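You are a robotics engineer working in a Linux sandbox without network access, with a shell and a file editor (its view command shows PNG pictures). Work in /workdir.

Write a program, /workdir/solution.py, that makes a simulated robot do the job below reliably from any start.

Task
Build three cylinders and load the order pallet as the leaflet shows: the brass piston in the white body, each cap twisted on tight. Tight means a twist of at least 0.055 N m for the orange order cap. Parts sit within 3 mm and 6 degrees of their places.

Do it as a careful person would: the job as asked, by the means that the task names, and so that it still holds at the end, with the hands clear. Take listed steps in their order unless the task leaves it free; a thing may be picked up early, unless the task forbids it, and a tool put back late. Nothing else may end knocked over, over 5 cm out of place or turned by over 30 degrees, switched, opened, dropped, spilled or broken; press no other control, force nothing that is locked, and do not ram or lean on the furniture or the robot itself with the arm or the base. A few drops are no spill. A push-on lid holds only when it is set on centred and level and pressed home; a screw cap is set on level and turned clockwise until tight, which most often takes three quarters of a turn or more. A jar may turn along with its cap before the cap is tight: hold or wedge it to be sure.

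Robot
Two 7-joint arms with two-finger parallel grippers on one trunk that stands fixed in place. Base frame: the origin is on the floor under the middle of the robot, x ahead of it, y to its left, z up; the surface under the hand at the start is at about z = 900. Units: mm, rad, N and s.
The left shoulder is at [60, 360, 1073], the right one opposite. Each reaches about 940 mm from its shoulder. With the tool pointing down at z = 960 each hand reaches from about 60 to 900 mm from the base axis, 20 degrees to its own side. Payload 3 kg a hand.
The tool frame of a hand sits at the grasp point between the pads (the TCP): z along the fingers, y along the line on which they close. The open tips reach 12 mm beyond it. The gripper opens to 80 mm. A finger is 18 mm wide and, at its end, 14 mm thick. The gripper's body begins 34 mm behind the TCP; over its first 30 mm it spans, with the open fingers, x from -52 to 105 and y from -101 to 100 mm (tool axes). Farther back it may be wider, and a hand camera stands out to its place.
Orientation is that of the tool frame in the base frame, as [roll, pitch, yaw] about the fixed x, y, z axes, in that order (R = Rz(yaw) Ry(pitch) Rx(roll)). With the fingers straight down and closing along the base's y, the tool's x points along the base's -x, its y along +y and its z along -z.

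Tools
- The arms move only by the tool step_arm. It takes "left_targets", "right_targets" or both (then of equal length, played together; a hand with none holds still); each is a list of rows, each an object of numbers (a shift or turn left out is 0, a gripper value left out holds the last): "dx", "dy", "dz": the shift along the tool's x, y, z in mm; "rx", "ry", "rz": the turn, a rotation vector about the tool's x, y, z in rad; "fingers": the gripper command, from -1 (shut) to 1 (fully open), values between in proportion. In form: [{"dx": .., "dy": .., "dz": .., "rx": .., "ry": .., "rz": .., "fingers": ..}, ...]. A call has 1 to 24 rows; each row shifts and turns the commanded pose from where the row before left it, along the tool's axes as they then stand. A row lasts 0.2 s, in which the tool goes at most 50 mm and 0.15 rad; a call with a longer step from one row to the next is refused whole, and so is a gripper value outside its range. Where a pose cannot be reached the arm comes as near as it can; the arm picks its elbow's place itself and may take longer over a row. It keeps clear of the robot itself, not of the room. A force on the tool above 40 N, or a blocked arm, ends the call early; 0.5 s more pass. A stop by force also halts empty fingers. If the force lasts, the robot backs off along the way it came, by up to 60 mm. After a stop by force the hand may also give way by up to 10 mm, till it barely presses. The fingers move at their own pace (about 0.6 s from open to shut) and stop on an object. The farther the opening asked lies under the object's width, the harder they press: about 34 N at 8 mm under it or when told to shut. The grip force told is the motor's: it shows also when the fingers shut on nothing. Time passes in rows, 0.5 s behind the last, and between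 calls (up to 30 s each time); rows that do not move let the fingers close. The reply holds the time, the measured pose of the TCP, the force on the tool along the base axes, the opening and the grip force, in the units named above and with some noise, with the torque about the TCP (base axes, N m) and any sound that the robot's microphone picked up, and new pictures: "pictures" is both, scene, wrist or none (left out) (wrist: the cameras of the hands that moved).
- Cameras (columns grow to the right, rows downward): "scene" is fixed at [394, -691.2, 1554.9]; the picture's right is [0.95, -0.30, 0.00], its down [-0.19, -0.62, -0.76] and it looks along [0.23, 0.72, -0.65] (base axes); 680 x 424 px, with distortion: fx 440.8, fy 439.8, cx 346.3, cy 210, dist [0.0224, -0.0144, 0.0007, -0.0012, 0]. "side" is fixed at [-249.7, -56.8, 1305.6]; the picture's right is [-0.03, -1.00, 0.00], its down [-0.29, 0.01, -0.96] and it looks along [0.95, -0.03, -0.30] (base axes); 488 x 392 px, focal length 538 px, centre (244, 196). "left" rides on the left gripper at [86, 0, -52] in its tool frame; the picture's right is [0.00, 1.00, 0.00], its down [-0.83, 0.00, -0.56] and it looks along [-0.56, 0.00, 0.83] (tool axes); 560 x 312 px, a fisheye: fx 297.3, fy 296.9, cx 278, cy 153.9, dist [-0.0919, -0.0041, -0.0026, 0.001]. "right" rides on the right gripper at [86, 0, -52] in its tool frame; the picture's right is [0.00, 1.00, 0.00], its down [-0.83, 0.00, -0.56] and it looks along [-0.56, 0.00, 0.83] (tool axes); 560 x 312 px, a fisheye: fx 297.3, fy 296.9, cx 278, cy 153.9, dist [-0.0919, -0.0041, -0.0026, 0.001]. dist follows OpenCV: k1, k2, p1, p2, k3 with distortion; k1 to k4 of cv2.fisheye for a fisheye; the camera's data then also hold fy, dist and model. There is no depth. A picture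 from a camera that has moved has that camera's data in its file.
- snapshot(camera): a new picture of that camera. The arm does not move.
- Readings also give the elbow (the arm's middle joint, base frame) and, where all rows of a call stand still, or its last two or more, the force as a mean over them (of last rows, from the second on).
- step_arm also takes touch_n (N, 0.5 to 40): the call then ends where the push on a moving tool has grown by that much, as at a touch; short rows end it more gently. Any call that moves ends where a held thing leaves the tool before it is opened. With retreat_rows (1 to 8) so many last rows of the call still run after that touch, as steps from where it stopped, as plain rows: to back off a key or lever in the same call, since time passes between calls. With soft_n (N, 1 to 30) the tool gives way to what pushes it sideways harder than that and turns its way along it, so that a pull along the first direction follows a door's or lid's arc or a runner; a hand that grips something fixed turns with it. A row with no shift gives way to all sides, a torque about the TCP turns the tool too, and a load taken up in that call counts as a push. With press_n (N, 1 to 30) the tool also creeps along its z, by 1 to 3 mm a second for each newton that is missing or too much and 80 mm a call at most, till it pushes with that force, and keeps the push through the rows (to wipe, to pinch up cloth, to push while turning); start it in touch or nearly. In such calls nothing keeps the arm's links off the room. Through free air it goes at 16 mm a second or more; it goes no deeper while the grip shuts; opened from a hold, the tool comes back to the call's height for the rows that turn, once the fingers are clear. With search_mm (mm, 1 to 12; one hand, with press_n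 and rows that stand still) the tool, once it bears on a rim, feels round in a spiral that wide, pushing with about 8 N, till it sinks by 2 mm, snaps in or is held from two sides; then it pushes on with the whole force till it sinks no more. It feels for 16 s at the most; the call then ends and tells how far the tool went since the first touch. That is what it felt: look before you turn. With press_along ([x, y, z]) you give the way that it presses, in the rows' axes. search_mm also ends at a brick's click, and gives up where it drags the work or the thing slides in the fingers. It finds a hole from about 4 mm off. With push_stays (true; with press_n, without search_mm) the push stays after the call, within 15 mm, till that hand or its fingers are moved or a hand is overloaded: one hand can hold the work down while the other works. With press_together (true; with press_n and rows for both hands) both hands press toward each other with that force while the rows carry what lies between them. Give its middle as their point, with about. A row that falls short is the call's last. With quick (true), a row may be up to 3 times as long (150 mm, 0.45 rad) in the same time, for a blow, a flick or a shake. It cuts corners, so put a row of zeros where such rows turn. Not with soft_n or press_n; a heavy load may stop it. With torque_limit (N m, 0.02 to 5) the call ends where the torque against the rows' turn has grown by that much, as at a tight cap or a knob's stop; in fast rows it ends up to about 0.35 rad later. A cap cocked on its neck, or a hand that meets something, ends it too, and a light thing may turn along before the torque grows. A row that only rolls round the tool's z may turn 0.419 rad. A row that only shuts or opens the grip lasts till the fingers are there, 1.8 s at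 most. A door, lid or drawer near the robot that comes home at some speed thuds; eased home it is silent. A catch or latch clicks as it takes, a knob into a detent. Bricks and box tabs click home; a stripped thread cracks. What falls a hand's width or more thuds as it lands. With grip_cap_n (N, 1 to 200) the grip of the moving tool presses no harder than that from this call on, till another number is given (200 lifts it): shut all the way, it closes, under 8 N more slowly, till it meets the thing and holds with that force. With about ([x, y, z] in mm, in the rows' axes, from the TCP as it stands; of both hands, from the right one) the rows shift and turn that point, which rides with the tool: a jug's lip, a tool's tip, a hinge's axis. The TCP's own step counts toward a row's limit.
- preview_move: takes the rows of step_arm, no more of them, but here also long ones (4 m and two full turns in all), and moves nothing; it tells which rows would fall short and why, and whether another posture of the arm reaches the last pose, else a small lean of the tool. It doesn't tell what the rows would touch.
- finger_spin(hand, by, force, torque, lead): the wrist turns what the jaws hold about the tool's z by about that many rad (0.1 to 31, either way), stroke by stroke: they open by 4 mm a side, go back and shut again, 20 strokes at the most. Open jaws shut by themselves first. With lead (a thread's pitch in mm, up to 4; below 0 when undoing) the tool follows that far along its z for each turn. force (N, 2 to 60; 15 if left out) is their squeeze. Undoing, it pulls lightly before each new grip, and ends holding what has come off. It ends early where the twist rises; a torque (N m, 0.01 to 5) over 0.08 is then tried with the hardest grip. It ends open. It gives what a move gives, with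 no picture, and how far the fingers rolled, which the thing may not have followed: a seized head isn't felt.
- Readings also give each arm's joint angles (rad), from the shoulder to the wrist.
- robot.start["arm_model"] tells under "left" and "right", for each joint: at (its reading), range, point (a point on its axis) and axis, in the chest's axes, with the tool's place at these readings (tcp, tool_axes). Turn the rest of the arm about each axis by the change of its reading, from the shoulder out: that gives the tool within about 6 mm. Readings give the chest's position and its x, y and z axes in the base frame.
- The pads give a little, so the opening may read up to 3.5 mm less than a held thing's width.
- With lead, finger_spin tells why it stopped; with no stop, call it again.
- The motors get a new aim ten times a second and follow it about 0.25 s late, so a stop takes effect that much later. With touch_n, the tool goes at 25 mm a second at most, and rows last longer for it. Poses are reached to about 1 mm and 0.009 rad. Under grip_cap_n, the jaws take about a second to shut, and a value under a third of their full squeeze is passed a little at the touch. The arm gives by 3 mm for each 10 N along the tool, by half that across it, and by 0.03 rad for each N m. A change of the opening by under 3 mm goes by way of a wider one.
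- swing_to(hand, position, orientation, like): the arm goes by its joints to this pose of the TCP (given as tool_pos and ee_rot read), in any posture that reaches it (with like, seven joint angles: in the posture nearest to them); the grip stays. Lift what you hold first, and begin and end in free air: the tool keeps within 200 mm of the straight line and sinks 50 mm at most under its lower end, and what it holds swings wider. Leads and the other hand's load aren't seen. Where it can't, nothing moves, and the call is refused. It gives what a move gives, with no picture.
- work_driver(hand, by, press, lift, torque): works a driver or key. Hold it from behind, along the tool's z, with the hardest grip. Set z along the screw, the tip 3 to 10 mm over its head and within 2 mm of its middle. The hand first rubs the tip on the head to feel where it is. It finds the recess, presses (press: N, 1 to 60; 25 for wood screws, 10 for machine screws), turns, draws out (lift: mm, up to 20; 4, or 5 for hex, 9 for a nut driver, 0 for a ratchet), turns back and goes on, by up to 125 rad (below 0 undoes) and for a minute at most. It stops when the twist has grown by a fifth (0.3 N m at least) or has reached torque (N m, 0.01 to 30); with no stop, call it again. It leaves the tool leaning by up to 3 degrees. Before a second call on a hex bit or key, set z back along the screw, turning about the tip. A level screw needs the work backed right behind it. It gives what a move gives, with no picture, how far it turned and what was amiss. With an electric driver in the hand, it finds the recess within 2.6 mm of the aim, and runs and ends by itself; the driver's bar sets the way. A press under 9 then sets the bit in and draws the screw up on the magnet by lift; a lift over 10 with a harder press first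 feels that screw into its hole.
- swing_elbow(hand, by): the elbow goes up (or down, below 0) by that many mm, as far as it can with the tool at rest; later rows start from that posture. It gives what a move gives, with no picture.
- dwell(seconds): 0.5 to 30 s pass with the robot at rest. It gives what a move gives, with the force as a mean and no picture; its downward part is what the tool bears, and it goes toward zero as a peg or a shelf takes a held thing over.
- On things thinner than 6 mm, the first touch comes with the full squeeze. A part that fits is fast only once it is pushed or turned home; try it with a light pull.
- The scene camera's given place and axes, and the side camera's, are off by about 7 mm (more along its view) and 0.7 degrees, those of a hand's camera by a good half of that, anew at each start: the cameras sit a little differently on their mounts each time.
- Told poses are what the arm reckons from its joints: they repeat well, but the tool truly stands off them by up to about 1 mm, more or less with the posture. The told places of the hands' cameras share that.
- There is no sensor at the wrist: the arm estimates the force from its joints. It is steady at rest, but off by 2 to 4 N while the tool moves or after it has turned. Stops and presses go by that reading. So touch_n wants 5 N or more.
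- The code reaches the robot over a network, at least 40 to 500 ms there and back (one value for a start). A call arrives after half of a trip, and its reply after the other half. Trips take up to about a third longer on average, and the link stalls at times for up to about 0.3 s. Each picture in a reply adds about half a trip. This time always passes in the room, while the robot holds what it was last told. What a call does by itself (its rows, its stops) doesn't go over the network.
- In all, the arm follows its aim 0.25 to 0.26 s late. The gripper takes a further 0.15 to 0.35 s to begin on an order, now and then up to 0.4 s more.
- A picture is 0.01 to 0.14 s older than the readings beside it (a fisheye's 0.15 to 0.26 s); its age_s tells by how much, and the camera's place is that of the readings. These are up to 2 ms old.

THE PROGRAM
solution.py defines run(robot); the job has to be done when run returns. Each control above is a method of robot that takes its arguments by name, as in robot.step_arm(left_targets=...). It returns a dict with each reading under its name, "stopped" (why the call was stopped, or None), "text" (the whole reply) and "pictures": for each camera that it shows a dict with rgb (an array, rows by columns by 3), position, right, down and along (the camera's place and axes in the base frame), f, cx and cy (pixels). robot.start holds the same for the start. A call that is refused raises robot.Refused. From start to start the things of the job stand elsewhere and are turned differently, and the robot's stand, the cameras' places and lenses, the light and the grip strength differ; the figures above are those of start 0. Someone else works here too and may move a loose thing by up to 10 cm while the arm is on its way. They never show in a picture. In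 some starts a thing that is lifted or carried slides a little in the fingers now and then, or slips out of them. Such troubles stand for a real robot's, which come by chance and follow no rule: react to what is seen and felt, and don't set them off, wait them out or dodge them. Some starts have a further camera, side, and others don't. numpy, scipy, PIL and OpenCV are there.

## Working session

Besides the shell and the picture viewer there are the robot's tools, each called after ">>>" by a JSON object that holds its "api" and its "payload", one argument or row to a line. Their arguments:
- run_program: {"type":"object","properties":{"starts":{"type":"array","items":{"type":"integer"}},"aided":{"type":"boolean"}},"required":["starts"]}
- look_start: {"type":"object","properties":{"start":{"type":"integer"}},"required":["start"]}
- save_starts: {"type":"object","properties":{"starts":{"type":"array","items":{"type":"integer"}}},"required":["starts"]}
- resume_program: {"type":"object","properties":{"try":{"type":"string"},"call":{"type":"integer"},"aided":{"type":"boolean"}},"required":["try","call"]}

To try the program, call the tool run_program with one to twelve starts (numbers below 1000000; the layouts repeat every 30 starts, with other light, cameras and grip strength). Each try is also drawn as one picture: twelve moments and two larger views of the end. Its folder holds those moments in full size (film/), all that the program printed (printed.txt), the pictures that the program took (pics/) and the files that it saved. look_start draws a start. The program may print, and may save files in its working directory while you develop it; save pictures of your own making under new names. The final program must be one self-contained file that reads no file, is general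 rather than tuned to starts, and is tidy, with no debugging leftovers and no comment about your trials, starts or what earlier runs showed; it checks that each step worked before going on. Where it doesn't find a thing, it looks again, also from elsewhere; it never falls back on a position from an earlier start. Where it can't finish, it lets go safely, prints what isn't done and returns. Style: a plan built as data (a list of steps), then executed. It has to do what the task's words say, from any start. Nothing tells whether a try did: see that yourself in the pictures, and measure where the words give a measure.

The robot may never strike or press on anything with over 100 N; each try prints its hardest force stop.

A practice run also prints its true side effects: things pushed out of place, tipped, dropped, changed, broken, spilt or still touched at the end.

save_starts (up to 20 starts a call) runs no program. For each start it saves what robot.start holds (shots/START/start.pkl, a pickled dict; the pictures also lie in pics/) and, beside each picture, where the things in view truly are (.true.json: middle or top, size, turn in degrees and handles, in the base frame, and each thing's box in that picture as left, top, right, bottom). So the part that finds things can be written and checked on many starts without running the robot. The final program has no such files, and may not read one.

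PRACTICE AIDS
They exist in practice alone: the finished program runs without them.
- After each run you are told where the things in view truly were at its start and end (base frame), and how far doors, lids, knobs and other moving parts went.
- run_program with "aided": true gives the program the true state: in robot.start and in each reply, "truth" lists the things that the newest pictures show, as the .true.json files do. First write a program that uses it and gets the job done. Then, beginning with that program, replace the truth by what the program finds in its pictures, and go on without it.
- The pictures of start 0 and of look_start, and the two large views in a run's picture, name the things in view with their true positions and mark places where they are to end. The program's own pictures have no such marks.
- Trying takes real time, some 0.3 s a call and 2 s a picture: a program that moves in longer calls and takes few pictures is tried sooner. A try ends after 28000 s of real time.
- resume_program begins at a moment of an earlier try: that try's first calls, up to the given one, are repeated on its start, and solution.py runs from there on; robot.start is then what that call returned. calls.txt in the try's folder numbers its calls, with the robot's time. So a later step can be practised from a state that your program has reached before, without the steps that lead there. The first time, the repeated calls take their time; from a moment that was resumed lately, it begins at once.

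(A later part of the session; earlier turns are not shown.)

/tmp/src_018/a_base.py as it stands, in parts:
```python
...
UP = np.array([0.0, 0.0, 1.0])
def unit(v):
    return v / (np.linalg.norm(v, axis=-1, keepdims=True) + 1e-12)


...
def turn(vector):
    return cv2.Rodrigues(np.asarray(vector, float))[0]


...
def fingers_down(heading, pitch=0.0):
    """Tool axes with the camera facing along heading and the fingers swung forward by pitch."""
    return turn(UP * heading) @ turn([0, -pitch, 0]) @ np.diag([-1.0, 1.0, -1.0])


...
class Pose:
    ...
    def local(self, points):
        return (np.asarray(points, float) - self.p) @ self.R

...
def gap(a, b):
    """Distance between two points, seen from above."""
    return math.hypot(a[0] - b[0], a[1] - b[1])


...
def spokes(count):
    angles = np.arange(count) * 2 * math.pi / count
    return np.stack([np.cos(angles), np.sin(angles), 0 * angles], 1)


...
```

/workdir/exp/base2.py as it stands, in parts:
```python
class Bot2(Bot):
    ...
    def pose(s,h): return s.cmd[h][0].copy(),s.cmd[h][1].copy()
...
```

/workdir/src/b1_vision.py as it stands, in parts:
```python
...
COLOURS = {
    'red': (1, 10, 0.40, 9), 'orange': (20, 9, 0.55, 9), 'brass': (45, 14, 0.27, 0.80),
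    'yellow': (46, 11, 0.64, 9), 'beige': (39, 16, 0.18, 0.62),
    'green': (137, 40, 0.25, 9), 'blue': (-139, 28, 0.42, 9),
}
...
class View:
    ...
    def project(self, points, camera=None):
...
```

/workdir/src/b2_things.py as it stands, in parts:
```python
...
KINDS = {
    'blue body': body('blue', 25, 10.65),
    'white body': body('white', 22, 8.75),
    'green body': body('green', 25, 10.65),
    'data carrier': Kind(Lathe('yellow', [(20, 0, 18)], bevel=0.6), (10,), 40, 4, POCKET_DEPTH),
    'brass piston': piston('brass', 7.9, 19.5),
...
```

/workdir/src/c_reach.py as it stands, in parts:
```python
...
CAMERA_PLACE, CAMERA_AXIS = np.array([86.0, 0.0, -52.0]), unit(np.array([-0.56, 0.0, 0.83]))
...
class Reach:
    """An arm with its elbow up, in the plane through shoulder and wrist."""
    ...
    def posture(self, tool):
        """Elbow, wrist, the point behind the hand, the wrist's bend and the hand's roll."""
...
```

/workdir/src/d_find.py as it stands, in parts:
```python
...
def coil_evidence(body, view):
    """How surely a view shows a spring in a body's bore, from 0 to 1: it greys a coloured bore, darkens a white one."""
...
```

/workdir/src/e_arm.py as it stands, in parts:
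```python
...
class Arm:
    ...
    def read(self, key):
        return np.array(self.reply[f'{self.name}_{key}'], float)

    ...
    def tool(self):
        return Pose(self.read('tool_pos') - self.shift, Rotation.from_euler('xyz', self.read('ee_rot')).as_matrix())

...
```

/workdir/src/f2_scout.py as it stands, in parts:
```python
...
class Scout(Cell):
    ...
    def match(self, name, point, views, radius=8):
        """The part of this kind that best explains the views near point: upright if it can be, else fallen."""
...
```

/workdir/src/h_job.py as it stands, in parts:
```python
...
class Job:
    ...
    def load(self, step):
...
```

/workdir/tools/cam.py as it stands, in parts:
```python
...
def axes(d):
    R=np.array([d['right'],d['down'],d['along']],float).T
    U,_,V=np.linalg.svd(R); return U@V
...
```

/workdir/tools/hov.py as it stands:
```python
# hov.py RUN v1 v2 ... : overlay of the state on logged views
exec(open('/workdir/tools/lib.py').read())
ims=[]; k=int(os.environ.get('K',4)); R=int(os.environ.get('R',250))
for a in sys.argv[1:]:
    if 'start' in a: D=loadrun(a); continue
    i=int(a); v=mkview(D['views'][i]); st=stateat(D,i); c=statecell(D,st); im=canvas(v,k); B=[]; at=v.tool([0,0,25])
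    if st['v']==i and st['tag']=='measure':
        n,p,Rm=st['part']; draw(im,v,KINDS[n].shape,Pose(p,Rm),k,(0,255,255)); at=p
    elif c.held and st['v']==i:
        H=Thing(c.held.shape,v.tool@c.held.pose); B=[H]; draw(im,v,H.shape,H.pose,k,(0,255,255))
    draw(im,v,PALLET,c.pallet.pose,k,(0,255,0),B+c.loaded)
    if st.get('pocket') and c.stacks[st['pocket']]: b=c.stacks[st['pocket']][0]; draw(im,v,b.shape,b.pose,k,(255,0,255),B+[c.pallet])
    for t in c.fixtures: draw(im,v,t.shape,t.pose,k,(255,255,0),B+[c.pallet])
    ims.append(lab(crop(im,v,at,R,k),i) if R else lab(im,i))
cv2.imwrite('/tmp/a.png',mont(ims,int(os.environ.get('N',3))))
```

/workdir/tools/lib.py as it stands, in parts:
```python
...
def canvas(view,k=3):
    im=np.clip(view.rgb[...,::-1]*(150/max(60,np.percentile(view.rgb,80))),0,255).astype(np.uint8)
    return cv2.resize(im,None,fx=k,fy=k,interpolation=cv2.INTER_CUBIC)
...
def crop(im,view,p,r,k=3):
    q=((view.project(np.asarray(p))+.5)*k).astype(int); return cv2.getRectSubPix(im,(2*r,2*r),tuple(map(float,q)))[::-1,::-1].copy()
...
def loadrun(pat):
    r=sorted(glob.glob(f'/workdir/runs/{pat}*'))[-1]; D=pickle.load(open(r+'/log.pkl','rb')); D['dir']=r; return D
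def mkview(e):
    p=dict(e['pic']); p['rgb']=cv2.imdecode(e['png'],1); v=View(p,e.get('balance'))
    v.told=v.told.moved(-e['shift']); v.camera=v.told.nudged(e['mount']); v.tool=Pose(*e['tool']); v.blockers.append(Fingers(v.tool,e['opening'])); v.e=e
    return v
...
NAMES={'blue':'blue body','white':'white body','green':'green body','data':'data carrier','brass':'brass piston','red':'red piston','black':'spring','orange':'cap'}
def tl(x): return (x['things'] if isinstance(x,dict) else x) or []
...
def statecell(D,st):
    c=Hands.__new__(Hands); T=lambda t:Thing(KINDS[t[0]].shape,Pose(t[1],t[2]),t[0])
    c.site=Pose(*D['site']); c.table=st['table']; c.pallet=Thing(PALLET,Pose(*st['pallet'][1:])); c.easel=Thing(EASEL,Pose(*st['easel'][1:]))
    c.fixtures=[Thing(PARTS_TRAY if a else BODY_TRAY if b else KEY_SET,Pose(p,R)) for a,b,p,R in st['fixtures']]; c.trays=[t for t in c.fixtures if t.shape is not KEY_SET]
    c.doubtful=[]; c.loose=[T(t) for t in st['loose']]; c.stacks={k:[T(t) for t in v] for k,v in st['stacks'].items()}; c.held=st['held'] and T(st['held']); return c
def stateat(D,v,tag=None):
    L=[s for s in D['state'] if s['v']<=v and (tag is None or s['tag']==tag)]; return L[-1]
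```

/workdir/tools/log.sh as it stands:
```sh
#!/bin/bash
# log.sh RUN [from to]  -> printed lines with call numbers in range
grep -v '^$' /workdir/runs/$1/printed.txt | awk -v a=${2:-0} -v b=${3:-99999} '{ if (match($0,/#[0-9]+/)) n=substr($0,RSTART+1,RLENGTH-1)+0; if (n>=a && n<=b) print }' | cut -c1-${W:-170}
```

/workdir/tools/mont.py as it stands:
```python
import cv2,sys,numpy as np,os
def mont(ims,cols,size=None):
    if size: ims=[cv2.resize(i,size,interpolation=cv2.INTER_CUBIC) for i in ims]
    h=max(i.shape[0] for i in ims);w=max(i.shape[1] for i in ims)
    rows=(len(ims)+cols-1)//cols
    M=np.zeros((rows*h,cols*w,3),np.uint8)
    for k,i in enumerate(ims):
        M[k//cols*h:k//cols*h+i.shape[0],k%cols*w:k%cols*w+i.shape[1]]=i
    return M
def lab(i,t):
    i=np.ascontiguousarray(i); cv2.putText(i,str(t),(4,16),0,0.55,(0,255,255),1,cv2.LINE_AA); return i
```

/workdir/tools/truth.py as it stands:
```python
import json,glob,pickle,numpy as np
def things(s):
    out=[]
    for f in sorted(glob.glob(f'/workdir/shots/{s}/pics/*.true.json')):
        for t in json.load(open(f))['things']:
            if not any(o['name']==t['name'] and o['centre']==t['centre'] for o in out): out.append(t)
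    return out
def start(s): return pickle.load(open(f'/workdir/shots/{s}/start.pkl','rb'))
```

```bash
cd /workdir && cat > /tmp/t.py <<'E'
exec(open('/workdir/tools/lib.py').read())
import re
R=Reach([60,-360,1073]); O=np.array([60,360,1073])
rows=[]
for l in open('/workdir/runs/019_start2/printed.txt'):
    m=re.match(r'R \[(\d+), (\d+)\] (-?\d+) (-?[\d.]+) (\S+) (.*)',l)
    if not m: continue
    g=Pose(np.array([int(m[1]),int(m[2]),915.]),fingers_down(math.radians(int(m[3])),float(m[4])))
    e,w,b,bend,roll=R.posture(g); t=m[6]
    res='ok' if 'every row' in t else 'other' if 'other arm' in t else 'stretch' if 'stretched' in t else t[:60]
    rows.append((min(math.dist(w,O),math.dist(b,O)),math.dist(w,O),math.dist(b,O),math.dist(g(CAMERA_PLACE),O),math.dist(w,R.shoulder),m[2],m[3],m[4],res,re.findall(r'short by ([\d.]+)',t),'another' if 'another' in t else '', round(roll,2)))
for r in sorted(rows):
    if r[4]<714 and r[0]>195: print('%.0f w%.0f b%.0f c%.0f L%.0f'%r[:5],*r[5:])
E
python3 /tmp/t.py
```

```text
196 w196 b210 c160 L684 383 0 0 other ['11.0']  1.3
196 w196 b210 c168 L684 383 30 0 other ['11.0']  0.78
196 w196 b210 c179 L684 383 -30 0 other ['45.0']  1.83
196 w196 b210 c199 L684 383 60 0 other ['11.0']  0.26
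196 w196 b210 c215 L684 383 -60 0 other ['65.0']  2.35
196 w196 b210 c238 L684 383 90 0 other ['11.0']  -0.27
196 w196 b210 c273 L684 383 120 0 other ['11.0']  -0.79
196 w196 b210 c285 L684 383 240 0 other ['11.0']  -2.88
196 w196 b210 c298 L684 383 150 0 other ['11.0']  -1.31
196 w196 b210 c304 L684 383 210 0 other ['11.0']  -2.36
196 w196 b210 c309 L684 383 180 0 other ['11.0']  -1.84
197 w227 b197 c231 L585 330 60 0.25 ok []  0.32
197 w227 b197 c255 L585 330 240 -0.25 ok []  -2.82
202 w202 b208 c242 L686 330 90 -0.25 ok []  -0.25
203 w203 b235 c236 L704 440 -60 -0.25 other ['67.0'] another 2.25
203 w203 b235 c282 L704 440 120 0.25 ok []  -0.89
206 w206 b209 c251 L636 383 90 0.25 ok []  -0.34
211 w217 b211 c161 L633 330 0 0 ok []  1.28
211 w217 b211 c167 L633 330 -30 0 other ['44.0']  1.81
211 w217 b211 c182 L633 330 30 0 ok []  0.76
211 w217 b211 c197 L633 330 -60 0 other ['77.0'] another 2.33
211 w217 b211 c219 L633 330 60 0 ok []  0.24
211 w217 b211 c257 L633 330 90 0 ok []  -0.29
211 w217 b211 c272 L633 330 240 0 ok []  -2.9
211 w217 b211 c288 L633 330 120 0 ok []  -0.81
211 w217 b211 c297 L633 330 210 0 ok []  -2.38
211 w217 b211 c306 L633 330 150 0 ok []  -1.33
211 w217 b211 c309 L633 330 180 0 ok []  -1.86
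217 w217 b234 c207 L650 383 -60 -0.25 other ['52.0'] another 2.18
217 w217 b234 c289 L650 383 120 0.25 ok []  -0.97
223 w235 b223 c272 L585 330 90 0.25 ok []  -0.39
223 w223 b233 c209 L687 330 60 -0.25 ok []  0.21
223 w223 b233 c287 L687 330 240 0.25 ok []  -2.93
228 w228 b251 c176 L673 383 -30 -0.25 ok []  1.65
228 w228 b251 c315 L673 383 150 0.25 ok []  -1.5
234 w234 b259 c160 L700 383 0 -0.25 ok []  1.17
234 w234 b259 c327 L700 383 180 0.25 ok []  -1.97
240 w240 b251 c315 L674 330 210 0.25 ok []  -2.48
240 w240 b251 c179 L674 330 30 -0.25 ok []  0.66
241 w241 b244 c191 L600 330 -60 -0.25 other ['46.0'] another 2.12
241 w241 b244 c304 L600 330 120 0.25 ok []  -1.03
247 w247 b257 c166 L624 330 -30 -0.25 ok []  1.58
247 w247 b257 c324 L624 330 150 0.25 ok []  -1.56
248 w248 b259 c161 L650 330 0 -0.25 ok []  1.11
248 w248 b259 c327 L650 330 180 0.25 ok []  -2.03
```

```bash
cd /workdir && cat > /tmp/t.py <<'E'
exec(open('/workdir/tools/lib.py').read())
D=pickle.load(open('/workdir/runs/022_start2/log.pkl','rb'))
S=start(2)
def fk(h,q):
    m=S['arm_model'][h]; T=Pose(np.array([0,0,1073.])); pts=[];axes=[]
    for a,p,ax,qq in zip(m['at'],m['point'],m['axis'],q):
        pts.append(T(np.array(p))); axes.append(T.R@np.array(ax))
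        R=turn(unit(np.array(ax))*(qq-a)); p=np.array(p)
        T=T@Pose(p-R@p,R)
    return np.array(pts),np.array(axes),T(np.array(m['tcp']))
for i in (141,142,148,155,190,192,193):
    r=D['log'][i-1][2]
    pl,al,tl_=fk('left',r['left_joint angles']); pr,ar,tr=fk('right',r['right_joint angles'])
    print(i,'R tcp',tr,'elbow',pr[3],'wrist',pr[4],'behind',pr[6],' dW %.0f dB %.0f'%(math.dist(pr[4],pl[0]),math.dist(pr[6],pl[0])), 'cam',Pose(np.array(r['right_tool_pos']),Rotation.from_euler('xyz',r['right_ee_rot']).as_matrix())(CAMERA_PLACE))
print('L',pl,al[1],tl_)
E
python3 /tmp/t.py; ls runs/022_start2/film
```

```text
141 R tcp [264.41 383.13 998.03] elbow [ 169.96  -86.81 1214.13] wrist [ 266.16  293.92 1204.55] behind [ 274.26  381.58 1097.53]  dW 253 dB 217 cam [ 353.95  367.37 1040.06]
142 R tcp [265.52 382.41 971.29] elbow [ 242.06  -96.72 1137.7 ] wrist [ 292.72  291.01 1175.05] behind [ 275.36  380.64 1070.79]  dW 263 dB 216 cam [ 354.94  366.46 1013.67]
148 R tcp [ 279.12  310.16 1023.34] elbow [ 252.68 -159.02 1243.67] wrist [ 296.8   231.16 1233.23] behind [ 286.6   314.48 1122.97]  dW 314 dB 236 cam [ 205.94  273.29 1082.81]
155 R tcp [ 288.66  255.36 1041.39] elbow [ 241.27 -219.67 1305.58] wrist [ 300.21  164.2  1246.74] behind [ 297.    253.76 1141.03]  dW 355 dB 268 cam [ 211.2   279.44 1100.43]
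190 R tcp [ 286.96  260.5  1037.54] elbow [ 327.55 -287.41 1245.61] wrist [ 299.55  101.24 1195.9 ] behind [ 277.63  220.42 1128.68]  dW 373 dB 264 cam [ 262.89  163.66 1049.71]
192 R tcp [ 224.98  237.52 1095.33] elbow [ 320.06 -320.08 1266.46] wrist [ 260.12   67.07 1237.85] behind [ 224.83  189.31 1182.93]  dW 391 dB 262 cam [ 225.2   136.79 1099.5 ]
193 R tcp [ 231.89  264.57 1078.39] elbow [ 319.69 -293.23 1259.43] wrist [ 266.38   94.04 1220.98] behind [ 231.97  216.55 1166.11]  dW 368 dB 243 cam [ 231.66  163.89 1082.8 ]
L [[  60.    360.   1073.  ]
 [  60.    360.   1073.  ]
 [  18.45  178.51 1328.32]
 [  61.27  232.54 1373.65]
 [ 267.15  562.28 1429.42]
 [ 267.15  562.28 1429.42]
 [ 310.34  639.28 1322.61]] [-0.97  0.22  0.  ] [ 310.37  639.54 1222.61]
00_0s.png
01_45s.png
02_74s.png
03_126s.png
04_161s.png
05_225s.png
06_282s.png
07_405s.png
08_504s.png
09_698s.png
10_826s.png
11_962s.png
```

```bash
cd /workdir && for s in 2 8 15 19 10 23 12; do echo "== $s"; grep -E "tighten:|grip_cap:" runs/022_start$s/printed.txt | sed -e 's/T red.*//; s/T white.*//; s/T green.*//; s/T blue.*//; s/T brass.*//' | cut -c1-140; done; for s in 2 8 15 19 10 23 12; do echo "== $s"; grep -E "evidence.*(spring|piston)" runs/022_start$s/printed.txt | awk '{printf "%s %s %s %s %s; ", $3,$4,$5,$6,$7}'; echo; done
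```

```text
== 2
#245   grip_cap: left pulls 6 w38.5 h50 p-0.00 z 972.9
#261   tighten: True [0.05 0.06 0.15 0.12 0.19 0.07] 
== 8
#155   grip_cap: left pulls 6 w38.3 h49 p0.00 z 973.8
#171   tighten: True [0.02 0.02 0.1  0.13 0.15 0.13] T black [372, 309] y-5 t0 z[942, 956] | blue [373, 309] y-119 t0 z[934, 959] | red [373
#188   grip_cap: left pulls 6 w38.0 h50 p-0.00 z 970.8
#204   tighten: True [0.   0.03 0.08 0.04 0.14 0.13] T black [437, 309] y-44 t0 z[942, 956] | white [437, 308] y27 t0 z[934, 957] | brass [4
#221   grip_cap: left pulls 8 w38.0 h0 p-0.00 z 973.4
#239   tighten: True [0.   0.07 0.07 0.02 0.1  0.07 0.14] 
== 15
#184   grip_cap: right pulls 8 w38.4 h-114 p-0.00 z 974.0
#200   tighten: True [0.02 0.06 0.24 0.16 0.22 0.13] T black [520, -149] y155 t0 z[942, 956] | blue [519, -150] y44 t0 z[934, 959] | red [52
#218   grip_cap: right pulls 6 w38.8 h-124 p-0.00 z 971.3
#234   tighten: False [0.09 0.18 0.06 0.02 0.12 0.04] T black [567, -197] y-139 t0 z[942, 956] | white [566, -197] y-64 t0 z[934, 957] | bra
#240   grip_cap: right pulls 6 w38.4 h-124 p0.00 z 971.4
#246   tighten: True [0.09 0.18 0.06 0.02 0.12 0.04 0.17] T black [565, -196] y-151 t0 z[942, 956] | white [565, -196] y-76 t0 z[934, 957] |
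#268   grip_cap: right pulls 8 w38.4 h-124 p-0.00 z 974.0
#284   tighten: True [0.12 0.16 0.   0.19 0.05 0.06] 
== 19
#193   grip_cap: right pulls 6 w38.5 h-115 p-0.00 z 973.8
#209   tighten: False [0.02 0.05 0.06 0.09 0.02 0.07] 
#215   grip_cap: right pulls 6 w38.5 h-114 p0.00 z 973.4
#221   tighten: True [0.02 0.05 0.06 0.09 0.02 0.07 0.13] 
#240   grip_cap: right pulls 6 w38.7 h-125 p0.00 z 970.8
#256   tighten: True [0.02 0.06 0.08 0.12 0.05 0.09] 
#274   grip_cap: left pulls 8 w38.5 h4 p-0.00 z 973.7
#290   tighten: True [0.02 0.12 0.05 0.15 0.06 0.15] 
== 10
#142   grip_cap: left pulls 6 w38.2 h49 p0.00 z 973.8
#158   tighten: True [0.05 0.06 0.07 0.09 0.09 0.06] 
#177   grip_cap: left pulls 6 w38.6 h50 p0.00 z 970.4
#193   tighten: True [ 0.1   0.11 -0.04  0.12  0.06  0.08] T black [442, 312] y146 t0 z[942, 956] | white [443, 313] y-7 t0 z[934, 957] | br
#227   grip_cap: left pulls 8 w38.2 h0 p-0.00 z 972.8
#243   tighten: True [0.01 0.09 0.13 0.07 0.11 0.13] 
== 23
#174   grip_cap: left pulls 8 w38.1 h69 p0.00 z 974.5
#192   tighten: True [ 0.08  0.    0.02 -0.04  0.19  0.04  0.03] 
#209   grip_cap: left pulls 6 w38.5 h49 p-0.00 z 971.5
#225   tighten: True [-0.02  0.13  0.09  0.09  0.14  0.14] T black [439, 362] y-21 t0 z[942, 956] | white [439, 361] y179 t0 z[934, 957] | b
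#243   grip_cap: left pulls 8 w38.5 h0 p-0.00 z 973.2
#259   tighten: True [0.05 0.02 0.16 0.1  0.15 0.11] 
== 12
#178   grip_cap: left pulls 8 w38.4 h44 p-0.00 z 973.5
#194   tighten: True [0.06 0.07 0.06 0.2  0.11 0.11] 
#211   grip_cap: left pulls 6 w38.4 h55 p-0.00 z 971.3
#227   tighten: True [0.05 0.15 0.14 0.19 0.13 0.18] 
#244   grip_cap: left pulls 8 w38.4 h4 p-0.00 z 973.8
#260   tighten: True [0.05 0.11 0.33 0.13 0.14 0.23] 
== 2
v54 red piston blue 1.00; v59 brass piston white 1.00; v64 red piston green 1.00; v69 spring blue 0.64 ; v74 spring white 0.57 ; 
== 8
v42 red piston blue 1.00; v48 brass piston white 1.00; v53 red piston green 1.00; v58 spring blue 1.00 ; v63 spring white 0.80 ; v68 spring green 0.78 ; 
== 15
v52 red piston blue 1.00; v58 brass piston white 1.00; v63 red piston green 1.00; v68 spring blue 1.00 ; v76 spring white 0.33 ; v77 spring white 0.82 ; v82 spring green 1.00 ; 
== 19
v53 red piston blue 1.00; v59 brass piston white 1.00; v64 red piston green 1.00; v69 spring blue 1.00 ; v79 spring white 0.00 ; v80 spring white 0.80 ; v85 spring green 1.00 ; 
== 10
v37 red piston blue 1.00; v42 brass piston white 1.00; v47 red piston green 1.00; v52 spring blue 0.80 ; v57 spring white 0.83 ; v62 spring green 1.00 ; 
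== 23
v36 red piston blue 1.00; v41 brass piston white 1.00; v46 red piston green 1.00; v51 spring blue 0.25 ; v52 spring blue 0.67 ; v57 spring white 0.78 ; v74 spring green 0.69 ; 
== 12
v47 red piston blue 1.00; v54 brass piston white 1.00; v62 red piston green 1.00; v67 spring blue 0.95 ; v72 spring white 0.41 ; v73 spring white 0.95 ; v78 spring green 1.00 ; 
```

```bash
cd /workdir && cat > /tmp/t.py <<'E'
exec(open('/workdir/tools/lib.py').read())
ims=[]
for s,vs in ((19,(79,80)),(15,(76,77)),(23,(51,52)),(12,(72,73)),(2,(69,74))):
    D=pickle.load(open(f'/workdir/runs/022_start{s}/log.pkl','rb'))
    for i in vs:
        v=mkview(D['views'][i]); st=stateat(D,i,'evidence'); c=statecell(D,st); b=c.stacks[st['pocket']][0]
        k=6; im=canvas(v,k)
        for r,z in ((6.4 if b.shape.tone in COLOURS else 5.8,21),(11,b.shape.height)):
          for q in v.project(b.pose(UP*z)+r*spokes(18)): cv2.circle(im,tuple(int(round(x)) for x in (q+.5)*k-.5),1,(255,0,255),-1)
        ims.append(lab(crop(im,v,b.pose(UP*21),170,k),'%d v%d %.2f'%(s,i,coil_evidence(b,v))))
cv2.imwrite('/tmp/a.png',mont(ims,4))
E
python3 /tmp/t.py
```

```text
(no output)
```

View /tmp/a.png

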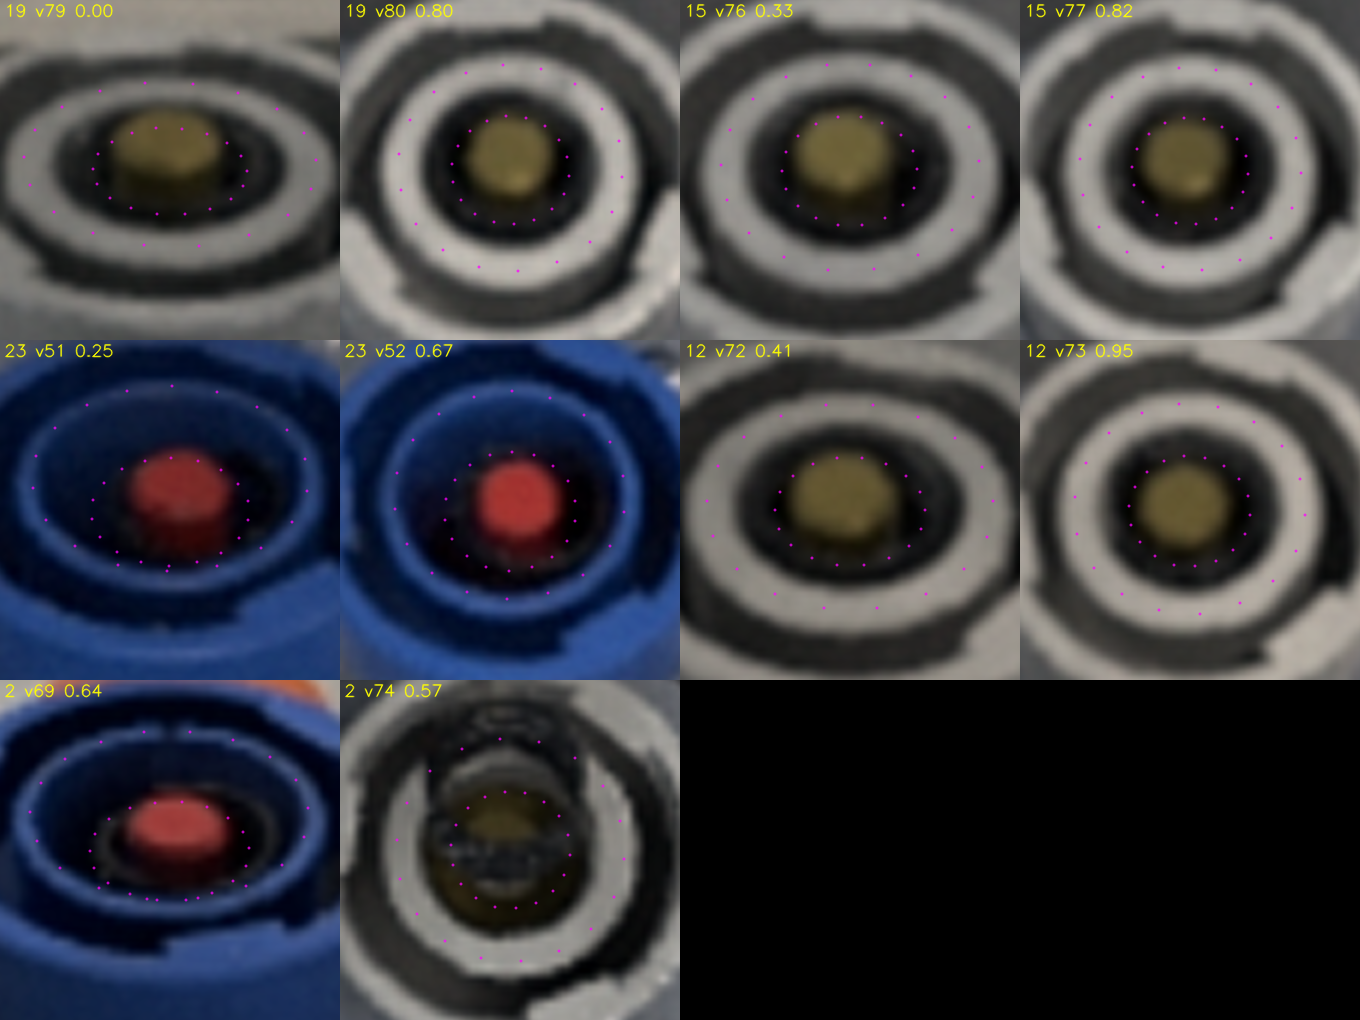

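```bash
cd /workdir && W=260 tools/log.sh 022_start2 128 139; W=260 tools/log.sh 022_start2 267 268;  python3 - <<'E'
exec(open('/workdir/tools/lib.py').read())
D=pickle.load(open('/workdir/runs/022_start2/log.pkl','rb'))
for i in range(74,104):
    e=D['views'][i]
    for t in tl(e['truth']):
        if 'spring' in t['name'] and gap(t['centre'],(391,408))<20: print(i,e['call'],t['centre'],t['tilt'],t['foot_top_z'])
E
```

```text
#128   place: v69 T red [325, 408] y143 t0 z[937, 958] | black [324, 408] y76 t0 z[942, 956] | blue [325, 408] y164 t0 z[934, 959]
#128   measure_mouth: v69 pallet [357.19 466.9 ] -0.35 sh1.00 body [ 0.3  -0.22] sh0.94 h-89 p0.38
#128   evidence: v69 spring blue 0.64
#128 t266 pick> left spring at [ -94.38 -150.29    0.  ] cost 2.0 h10 p-0.39 open 28
#129   measure: v70 0.99 [263.08 316.47 900.9 ] lean 0  T black [262, 317] y153 t0 z[900, 914]
#130   measure: v71 0.99 [262.97 316.65 900.9 ] lean 0  T black [262, 317] y153 t0 z[900, 914]
#132   feel_down: short 0.2 err [-0.82  0.25] F [ 0.7 -1.2  0. ]
#133   pick: w13.9 held [-2.11 -0.28 19.4 ] ax [22.21  0.08] sh0.00
#134   measure_held: v72 held [-2.19 -0.42 19.36] ax [22.29  0.08] sh0.95 w13.9
#134   measure_mouth: v72 pallet [358.28 466.05] -0.20 sh0.99 body [-0.29 -0.11] sh0.94 h-4 p-0.38
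#135   feel_down: short 0.0 err [-0.2   0.09] F [ 0.2 -0.8  0.5]
#135   measure_held: v73 held [-12.95  -0.39  36.83] ax [37.43  0.09] sh0.74 w13.9
#135   measure_mouth: v73 pallet [358.11 465.96] -0.24 sh1.00 body [-0.48 -0.08] sh0.84 h-4 p-0.38
#136   feel_down: short 0.5 err [0.46 0.28] F [-0.2 -0.6 -0.3]
#137   feel_down: short 1.0 err [ 0.51 -0.49] F [ 0.8 -0.4 -0.2]
#139   place: v74 T white [390, 408] y-103 t0 z[934, 957] | brass [390, 409] y-111 t0 z[937, 958] | black [395, 408] y137 t10 z[956, 974]
#139   measure_mouth: v74 pallet [358.49 464.99] -0.26 sh0.99 body [-0.23 -0.06] sh0.88 h-4 p-0.66
#139   evidence: v74 spring white 0.57
#139 t290 pick> right spring at [-93.98 -83.7    0.  ] cost 4.1 h170 p0.10 open 34
#267   measure_held: v101 held [-0.98 -0.02 19.56] ax [11.11 -0.27] sh1.00 w38.3
#267   measure_mouth: v101 pallet [359.   466.43] -0.16 sh1.00 body [-0.47 -0.11] sh0.89 h0 p-0.19
#268   feel_down: short 3.8 err [-0.47 -0.58] F [-0.5  0.   0.5]
#268   measure_held: v102 held [-1.05  0.05 19.54] ax [12.9  -0.31] sh0.97 w38.3
#268   measure_mouth: v102 pallet [358.59 466.26] -0.11 sh1.00 body [-0.55  0.02] sh0.90 h0 p-0.19
74 139 [395.0, 408.0, 965.0] 10 [956.0, 974.0]
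75 141 [395.0, 408.0, 965.0] 10 [956.0, 974.0]
76 146 [395.0, 408.0, 965.0] 10 [956.0, 974.0]
77 153 [395.0, 408.0, 965.0] 10 [956.0, 974.0]
78 160 [395.0, 408.0, 965.0] 10 [956.0, 974.0]
79 162 [395.0, 408.0, 965.0] 10 [956.0, 974.0]
80 167 [395.0, 408.0, 965.0] 10 [956.0, 974.0]
81 174 [395.0, 408.0, 965.0] 10 [956.0, 974.0]
82 181 [395.0, 408.0, 965.0] 10 [956.0, 974.0]
83 183 [395.0, 408.0, 965.0] 10 [956.0, 974.0]
84 188 [395.0, 408.0, 965.0] 10 [956.0, 974.0]
85 199 [395.0, 408.0, 965.0] 10 [956.0, 974.0]
86 206 [395.0, 408.0, 965.0] 10 [956.0, 974.0]
87 213 [395.0, 408.0, 965.0] 10 [956.0, 974.0]
88 216 [395.0, 408.0, 965.0] 10 [956.0, 974.0]
89 221 [395.0, 408.0, 965.0] 10 [956.0, 974.0]
90 228 [395.0, 408.0, 965.0] 10 [956.0, 974.0]
91 229 [395.0, 408.0, 965.0] 10 [956.0, 974.0]
92 230 [395.0, 408.0, 965.0] 10 [956.0, 974.0]
93 234 [395.0, 408.0, 965.0] 10 [956.0, 974.0]
94 235 [395.0, 408.0, 965.0] 10 [956.0, 974.0]
95 239 [395.0, 408.0, 965.0] 10 [956.0, 974.0]
96 240 [395.0, 408.0, 965.0] 10 [956.0, 974.0]
97 243 [395.0, 408.0, 965.0] 10 [956.0, 974.0]
98 261 [396.0, 409.0, 965.0] 10 [956.0, 974.0]
99 262 [396.0, 409.0, 965.0] 10 [956.0, 974.0]
100 263 [396.0, 409.0, 965.0] 10 [956.0, 974.0]
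101 267 [396.0, 409.0, 965.0] 10 [956.0, 974.0]
102 268 [396.0, 409.0, 965.0] 10 [956.0, 974.0]
103 272 [390.0, 409.0, 949.0] 0 [942.0, 956.0]
```

```bash
cd /workdir && sed -i 's#sorted(glob.glob(f.\/workdir\/runs\/{pat}\*.))\[-1\]#(f"/workdir/runs/{pat}" if os.path.isdir(f"/workdir/runs/{pat}") else sorted(glob.glob(f"/workdir/runs/{pat}*"))[-1])#' tools/lib.py && grep -n "def loadrun" -A1 tools/lib.py && K=6 R=330 python3 tools/hov.py 022_start2 72 73 74; python3 - <<'E'
exec(open('/workdir/tools/lib.py').read())
D=loadrun('022_start2')
for i in range(72,75):
    e=D['views'][i]
    for t in tl(e['truth']):
        if 'spring' in t['name'] and gap(t['centre'],(391,408))<30: print(i,e['call'],t['centre'],t['tilt'],t['foot_top_z'],Pose(*e['tool']).local(t['centre']),e['tool'][0])
E
```

```text
22:def loadrun(pat):
23-    r=(f"/workdir/runs/{pat}" if os.path.isdir(f"/workdir/runs/{pat}") else sorted(glob.glob(f"/workdir/runs/{pat}*"))[-1]); D=pickle.load(open(r+'/log.pkl','rb')); D['dir']=r; return D
72 134 [389.0, 410.0, 988.0] 0 [981.0, 995.0] [ 0.86 -0.15 13.57] [ 395.   409.7 1000.2]
73 135 [391.0, 409.0, 972.0] 0 [965.0, 979.0] [ 0.26  0.   13.21] [396.3 408.6 984.1]
74 139 [395.0, 408.0, 965.0] 10 [956.0, 974.0] [-32.55   0.91  52.8 ] [ 405.   406.3 1026.2]
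```

View /tmp/a.png

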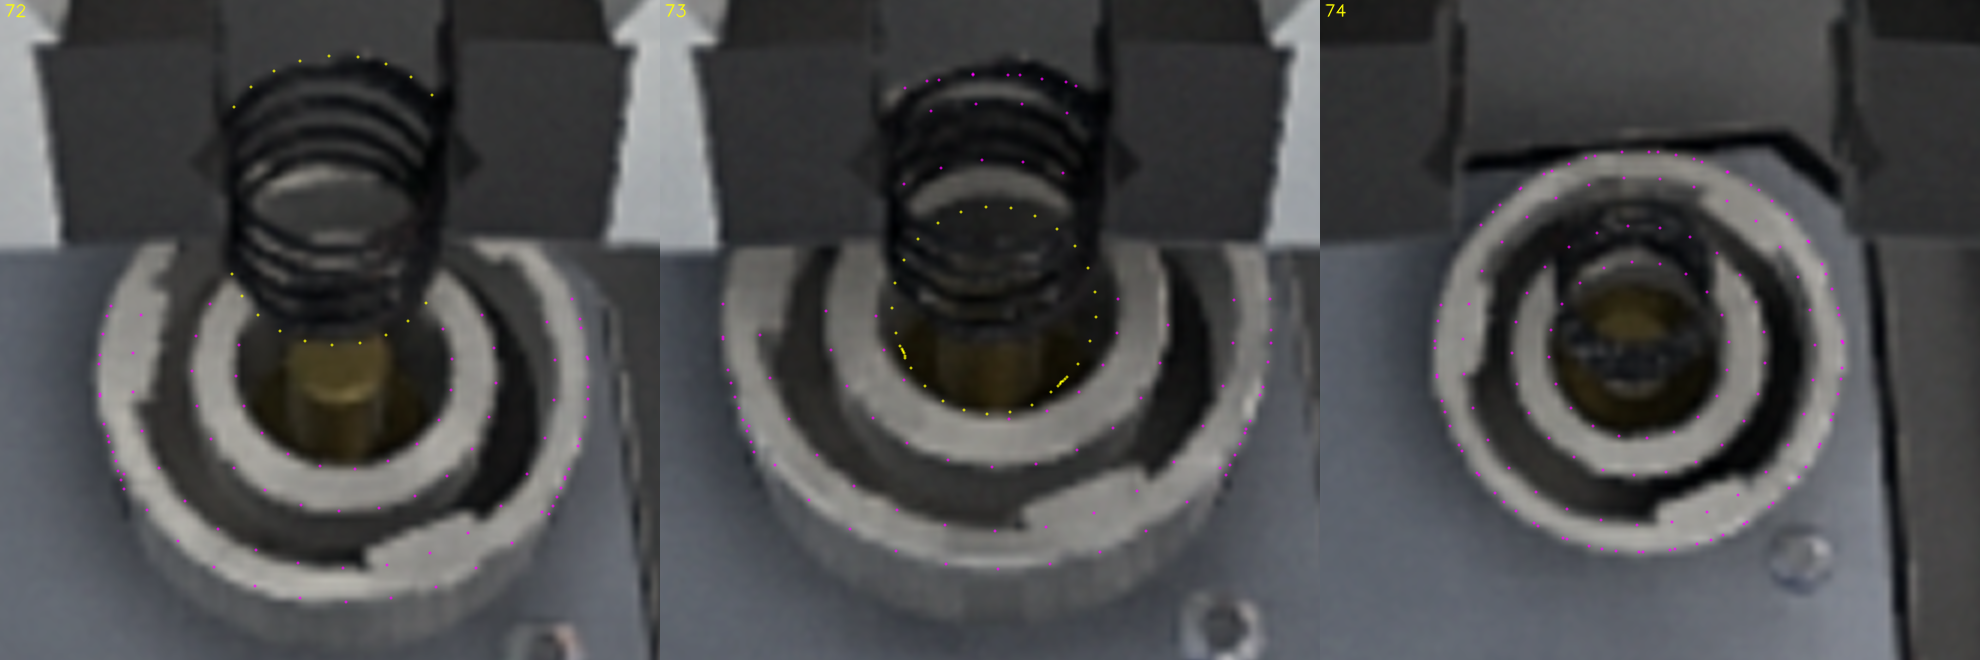

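```bash
cd /workdir && cat > tools/held.py <<'E'
# held.py RUN.. : held-part estimates against truth (middle in tool frame)
exec(open('/workdir/tools/lib.py').read())
for run in sys.argv[1:]:
    D=loadrun(run); n=0
    for st in D['state']:
        if st['tag']!='mouth' or not st['held']: continue
        e=D['views'][st['v']]; tool=Pose(*e['tool']); name,p,R=st['held']; sh=KINDS[name].shape; est=Pose(p,R)(UP*sh.height/2)
        T=[t for t in tl(e['truth']) if t['size'][0]<45 and NAMES[t['name'].split()[0]]==name and math.dist(t['centre'],tool.p)<45]
        if not T: continue
        t=max(T,key=lambda t:t['centre'][2]); tr=tool.local(np.array(t['centre'])+[0,0,st['table']-900]); n+=1
        d=tool.R@(est-tr)
        if abs(d[2])>2 or math.hypot(*d[:2])>2.8 or t['tilt']>3: print(run,'v%d'%st['v'],e['arm'][0],name,'est',est,'true',tr,'d',d,'tilt',t['tilt'],'est tilt %.0f'%math.degrees((tool@Pose(p,R)).lean))
    print(run,n)
E
python3 tools/held.py 022_start{2,8,10,12,15,19,23}
```

```text
022_start2 v68 l spring est [ 3.15 -2.26 22.3 ] true [-0.33 -0.64 11.48] d [ -1.58   2.45 -11.11] tilt 0 est tilt 17
022_start2 v73 l spring est [-8.37 -0.38 31.53] true [ 0.61  0.   12.38] d [  0.91  -0.48 -21.13] tilt 0 est tilt 18
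022_start2 v101 l cap est [-0.18 -0.04 15.49] true [ 2.28 -0.62 13.29] d [ 1.99  0.58 -2.63] tilt 1 est tilt 0
022_start2 v102 l cap est [-0.12  0.03 15.49] true [ 1.77 -0.47 13.3 ] d [ 1.43  0.47 -2.52] tilt 3 est tilt 2
022_start2 26
022_start8 v23 l blue body est [ 1.3  -0.33 13.21] true [-2.26 -0.42 13.69] d [-3.53  0.4   0.5 ] tilt 3 est tilt 2
022_start8 v24 l blue body est [ 4.4  -0.4  10.88] true [-2.04 -0.37 13.27] d [-6.49  0.56  2.19] tilt 1 est tilt 0
022_start8 v25 l blue body est [ 0.88 -0.15 13.57] true [-2.35  0.6  13.06] d [-3.27 -0.44 -0.59] tilt 0 est tilt 0
022_start8 v31 l white body est [ 0.74  0.07 10.4 ] true [-2.29 -0.28 10.98] d [-3.05  0.08  0.6 ] tilt 1 est tilt 1
022_start8 v35 l green body est [ 1.3  -0.37 12.81] true [-1.5  -0.33 12.99] d [-2.8  0.2  0.2] tilt 0 est tilt 0
022_start8 v36 l green body est [ 1.6   0.18 12.81] true [-1.33  0.46 12.59] d [-2.95 -0.03 -0.2 ] tilt 0 est tilt 0
022_start8 v40 l red piston est [ 2.09 -0.18 15.31] true [-1.76  0.1  15.39] d [-3.85 -0.3   0.1 ] tilt 1 est tilt 0
022_start8 v41 l red piston est [ 1.41 -0.01 15.3 ] true [-1.56 -0.1  15.89] d [-2.97  0.07  0.6 ] tilt 1 est tilt 0
022_start8 v47 l brass piston est [ 0.57 -0.35 15.91] true [-1.77  0.11 15.08] d [-2.35 -0.46 -0.8 ] tilt 4 est tilt 0
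022_start8 v66 l spring est [ 0.56 -0.28 14.9 ] true [-3.14  0.46 15.31] d [-3.7  -0.73  0.4 ] tilt 0 est tilt 0
022_start8 v67 l spring est [ 2.29 -1.24 27.06] true [-3.25 -0.47 15.39] d [ -5.58  -0.78 -11.65] tilt 0 est tilt 17
022_start8 v71 l cap est [ 0.39 -0.31 12.75] true [-2.83 -0.01 13.49] d [-3.21 -0.31  0.75] tilt 0 est tilt 0
022_start8 v72 l cap est [ 0.52  0.09 12.75] true [-2.21 -0.55 12.58] d [-2.73  0.64 -0.15] tilt 1 est tilt 0
022_start8 v87 l cap est [ 0.81  0.51 12.56] true [-2.08 -0.14 12.09] d [-2.82  0.91 -0.45] tilt 3 est tilt 1
022_start8 v95 l data carrier est [ 1.4 -0.  12.3] true [-2.64 -0.2  13.59] d [-4.04  0.22  1.3 ] tilt 0 est tilt 0
022_start8 v96 l data carrier est [ 0.95 -0.18 12.31] true [-2.89 -0.6  13.91] d [-3.84  0.46  1.6 ] tilt 1 est tilt 1
022_start8 32
022_start10 29
022_start12 v52 r brass piston est [ 1.01 -0.23 14.98] true [ 1.   -0.87 15.38] d [0.4  0.5  0.41] tilt 6 est tilt 0
022_start12 v53 r brass piston est [ 3.58 -0.16 13.64] true [ 1.64 -1.02 14.27] d [-0.94  1.91  0.6 ] tilt 14 est tilt 0
022_start12 v59 r red piston est [ 3.55 -0.25 14.22] true [ 2.55 -0.86 14.22] d [-0.38  1.11  0.01] tilt 12 est tilt 1
022_start12 v60 r red piston est [ 7.22  0.57 11.45] true [ 4.18 -1.05 13.58] d [-1.3   3.2   2.12] tilt 21 est tilt 17
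022_start12 32
022_start15 v57 r brass piston est [-2.65  0.27 15.37] true [-2.18 -0.3  15.28] d [ 0.74 -0.   -0.1 ] tilt 4 est tilt 1
022_start15 v62 r red piston est [ 0.29  0.36 16.05] true [-0.05  0.51 15.17] d [-0.44  0.28 -0.79] tilt 11 est tilt 0
022_start15 v74 r spring est [-3.24 -0.01 13.29] true [-0.05 -0.28 11.1 ] d [ 2.25 -2.28 -2.2 ] tilt 8 est tilt 0
022_start15 v75 r spring est [-3.2  -0.09 12.57] true [-0.53  0.14 10.5 ] d [ 1.55 -2.16 -2.11] tilt 9 est tilt 0
022_start15 32
022_start19 v28 l blue body est [ 2.33  0.48 13.  ] true [-2.02  2.06 13.79] d [-4.67 -0.36 -0.1 ] tilt 0 est tilt 1
022_start19 v29 l blue body est [ 2.31  0.46 13.  ] true [-1.61  2.88 13.63] d [-4.45 -1.33 -0.1 ] tilt 1 est tilt 0
022_start19 v30 l blue body est [ 2.57  0.07 13.05] true [-1.94  2.05 14.31] d [-5.02 -0.68  0.4 ] tilt 0 est tilt 0
022_start19 v31 l blue body est [ 1.79  0.09 13.09] true [-1.52  2.62 14.09] d [-3.96 -1.58  0.4 ] tilt 0 est tilt 1
022_start19 v32 l blue body est [ 1.97  0.06 12.85] true [-2.25  1.96 13.85] d [-4.67 -0.74  0.3 ] tilt 1 est tilt 1
022_start19 v36 l white body est [ 1.45  0.25 11.4 ] true [-0.85  2.63 11.  ] d [-3.29 -0.34 -0.4 ] tilt 0 est tilt 0
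022_start19 v37 l white body est [ 1.49  0.1  11.4 ] true [-0.71  2.65 11.7 ] d [-3.32 -0.53  0.3 ] tilt 0 est tilt 0
022_start19 v38 l white body est [ 1.95  0.16 11.11] true [-0.34  2.71 11.29] d [-3.4  -0.48  0.2 ] tilt 2 est tilt 2
022_start19 v40 l white body est [ 1.89  0.46 10.7 ] true [-0.72  2.88 11.06] d [-3.54 -0.2   0.5 ] tilt 4 est tilt 3
022_start19 v46 l green body est [ 2.85  0.02 13.33] true [ 0.2   2.73 13.89] d [-3.78 -0.05  0.6 ] tilt 3 est tilt 2
022_start19 v47 l green body est [ 2.84  0.21 13.44] true [ 0.73  2.49 13.67] d [-3.11 -0.12  0.21] tilt 0 est tilt 1
022_start19 v51 l red piston est [ 1.77 -0.1  14.6 ] true [-0.73  1.96 14.  ] d [-3.24  0.03 -0.6 ] tilt 0 est tilt 0
022_start19 v52 l red piston est [ 1.81  0.15 14.6 ] true [-0.73  2.5  14.18] d [-3.46 -0.18 -0.39] tilt 0 est tilt 0
022_start19 v78 r spring est [ 2.8  -0.48 21.24] true [-0.22  0.32 12.18] d [-1.39  0.39 -9.48] tilt 1 est tilt 17
022_start19 v107 l cap est [ 1.33 -0.07 13.75] true [-1.47  2.72 13.09] d [-3.94 -0.36 -0.65] tilt 0 est tilt 0
022_start19 v108 l cap est [ 1.2   0.22 13.75] true [-1.54  2.27 13.19] d [-3.43  0.17 -0.56] tilt 0 est tilt 1
022_start19 v115 l data carrier est [ 0.1  0.3 12.9] true [-2.09  2.66 13.08] d [-3.19 -0.39  0.2 ] tilt 0 est tilt 0
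022_start19 35
022_start23 v44 l red piston est [-1.82 -0.62 18.18] true [ 0.1   0.68 15.2 ] d [ 1.92 -1.3  -2.98] tilt 0 est tilt 17
022_start23 v45 l red piston est [-1.88 -0.2  18.16] true [ 0.64 -0.07 14.95] d [ 1.46 -0.15 -3.81] tilt 17 est tilt 0
022_start23 v50 l spring est [ 0.85 -0.58 23.82] true [-0.98 -0.24 13.1 ] d [ -1.89  -0.39 -10.71] tilt 0 est tilt 18
022_start23 v61 l spring est [ 1.81  0.   13.11] true [-0.68  0.13 14.58] d [-2.13  1.92  0.35] tilt 1 est tilt 0
022_start23 v62 l spring est [ 2.65 -0.21 12.61] true [ 0.18 -0.43 14.42] d [-1.97  2.25  0.68] tilt 3 est tilt 12
022_start23 v63 l spring est [ 3.14 -0.43 12.34] true [ 0.44 -0.44 14.49] d [-2.45  2.42  0.2 ] tilt 5 est tilt 0
022_start23 v64 l spring est [-19.07  -0.02  27.03] true [ 0.23 -0.47 13.96] d [ 16.83 -16.12   0.28] tilt 3 est tilt 0
022_start23 v71 l spring est [-7.41  0.62 13.84] true [-1.21 -0.16 11.11] d [ 6.13  1.35 -2.69] tilt 2 est tilt 12
022_start23 v72 l spring est [-5.01 -0.03 12.81] true [-0.49  0.83 10.83] d [ 4.89 -0.39 -1.02] tilt 3 est tilt 0
022_start23 34
```

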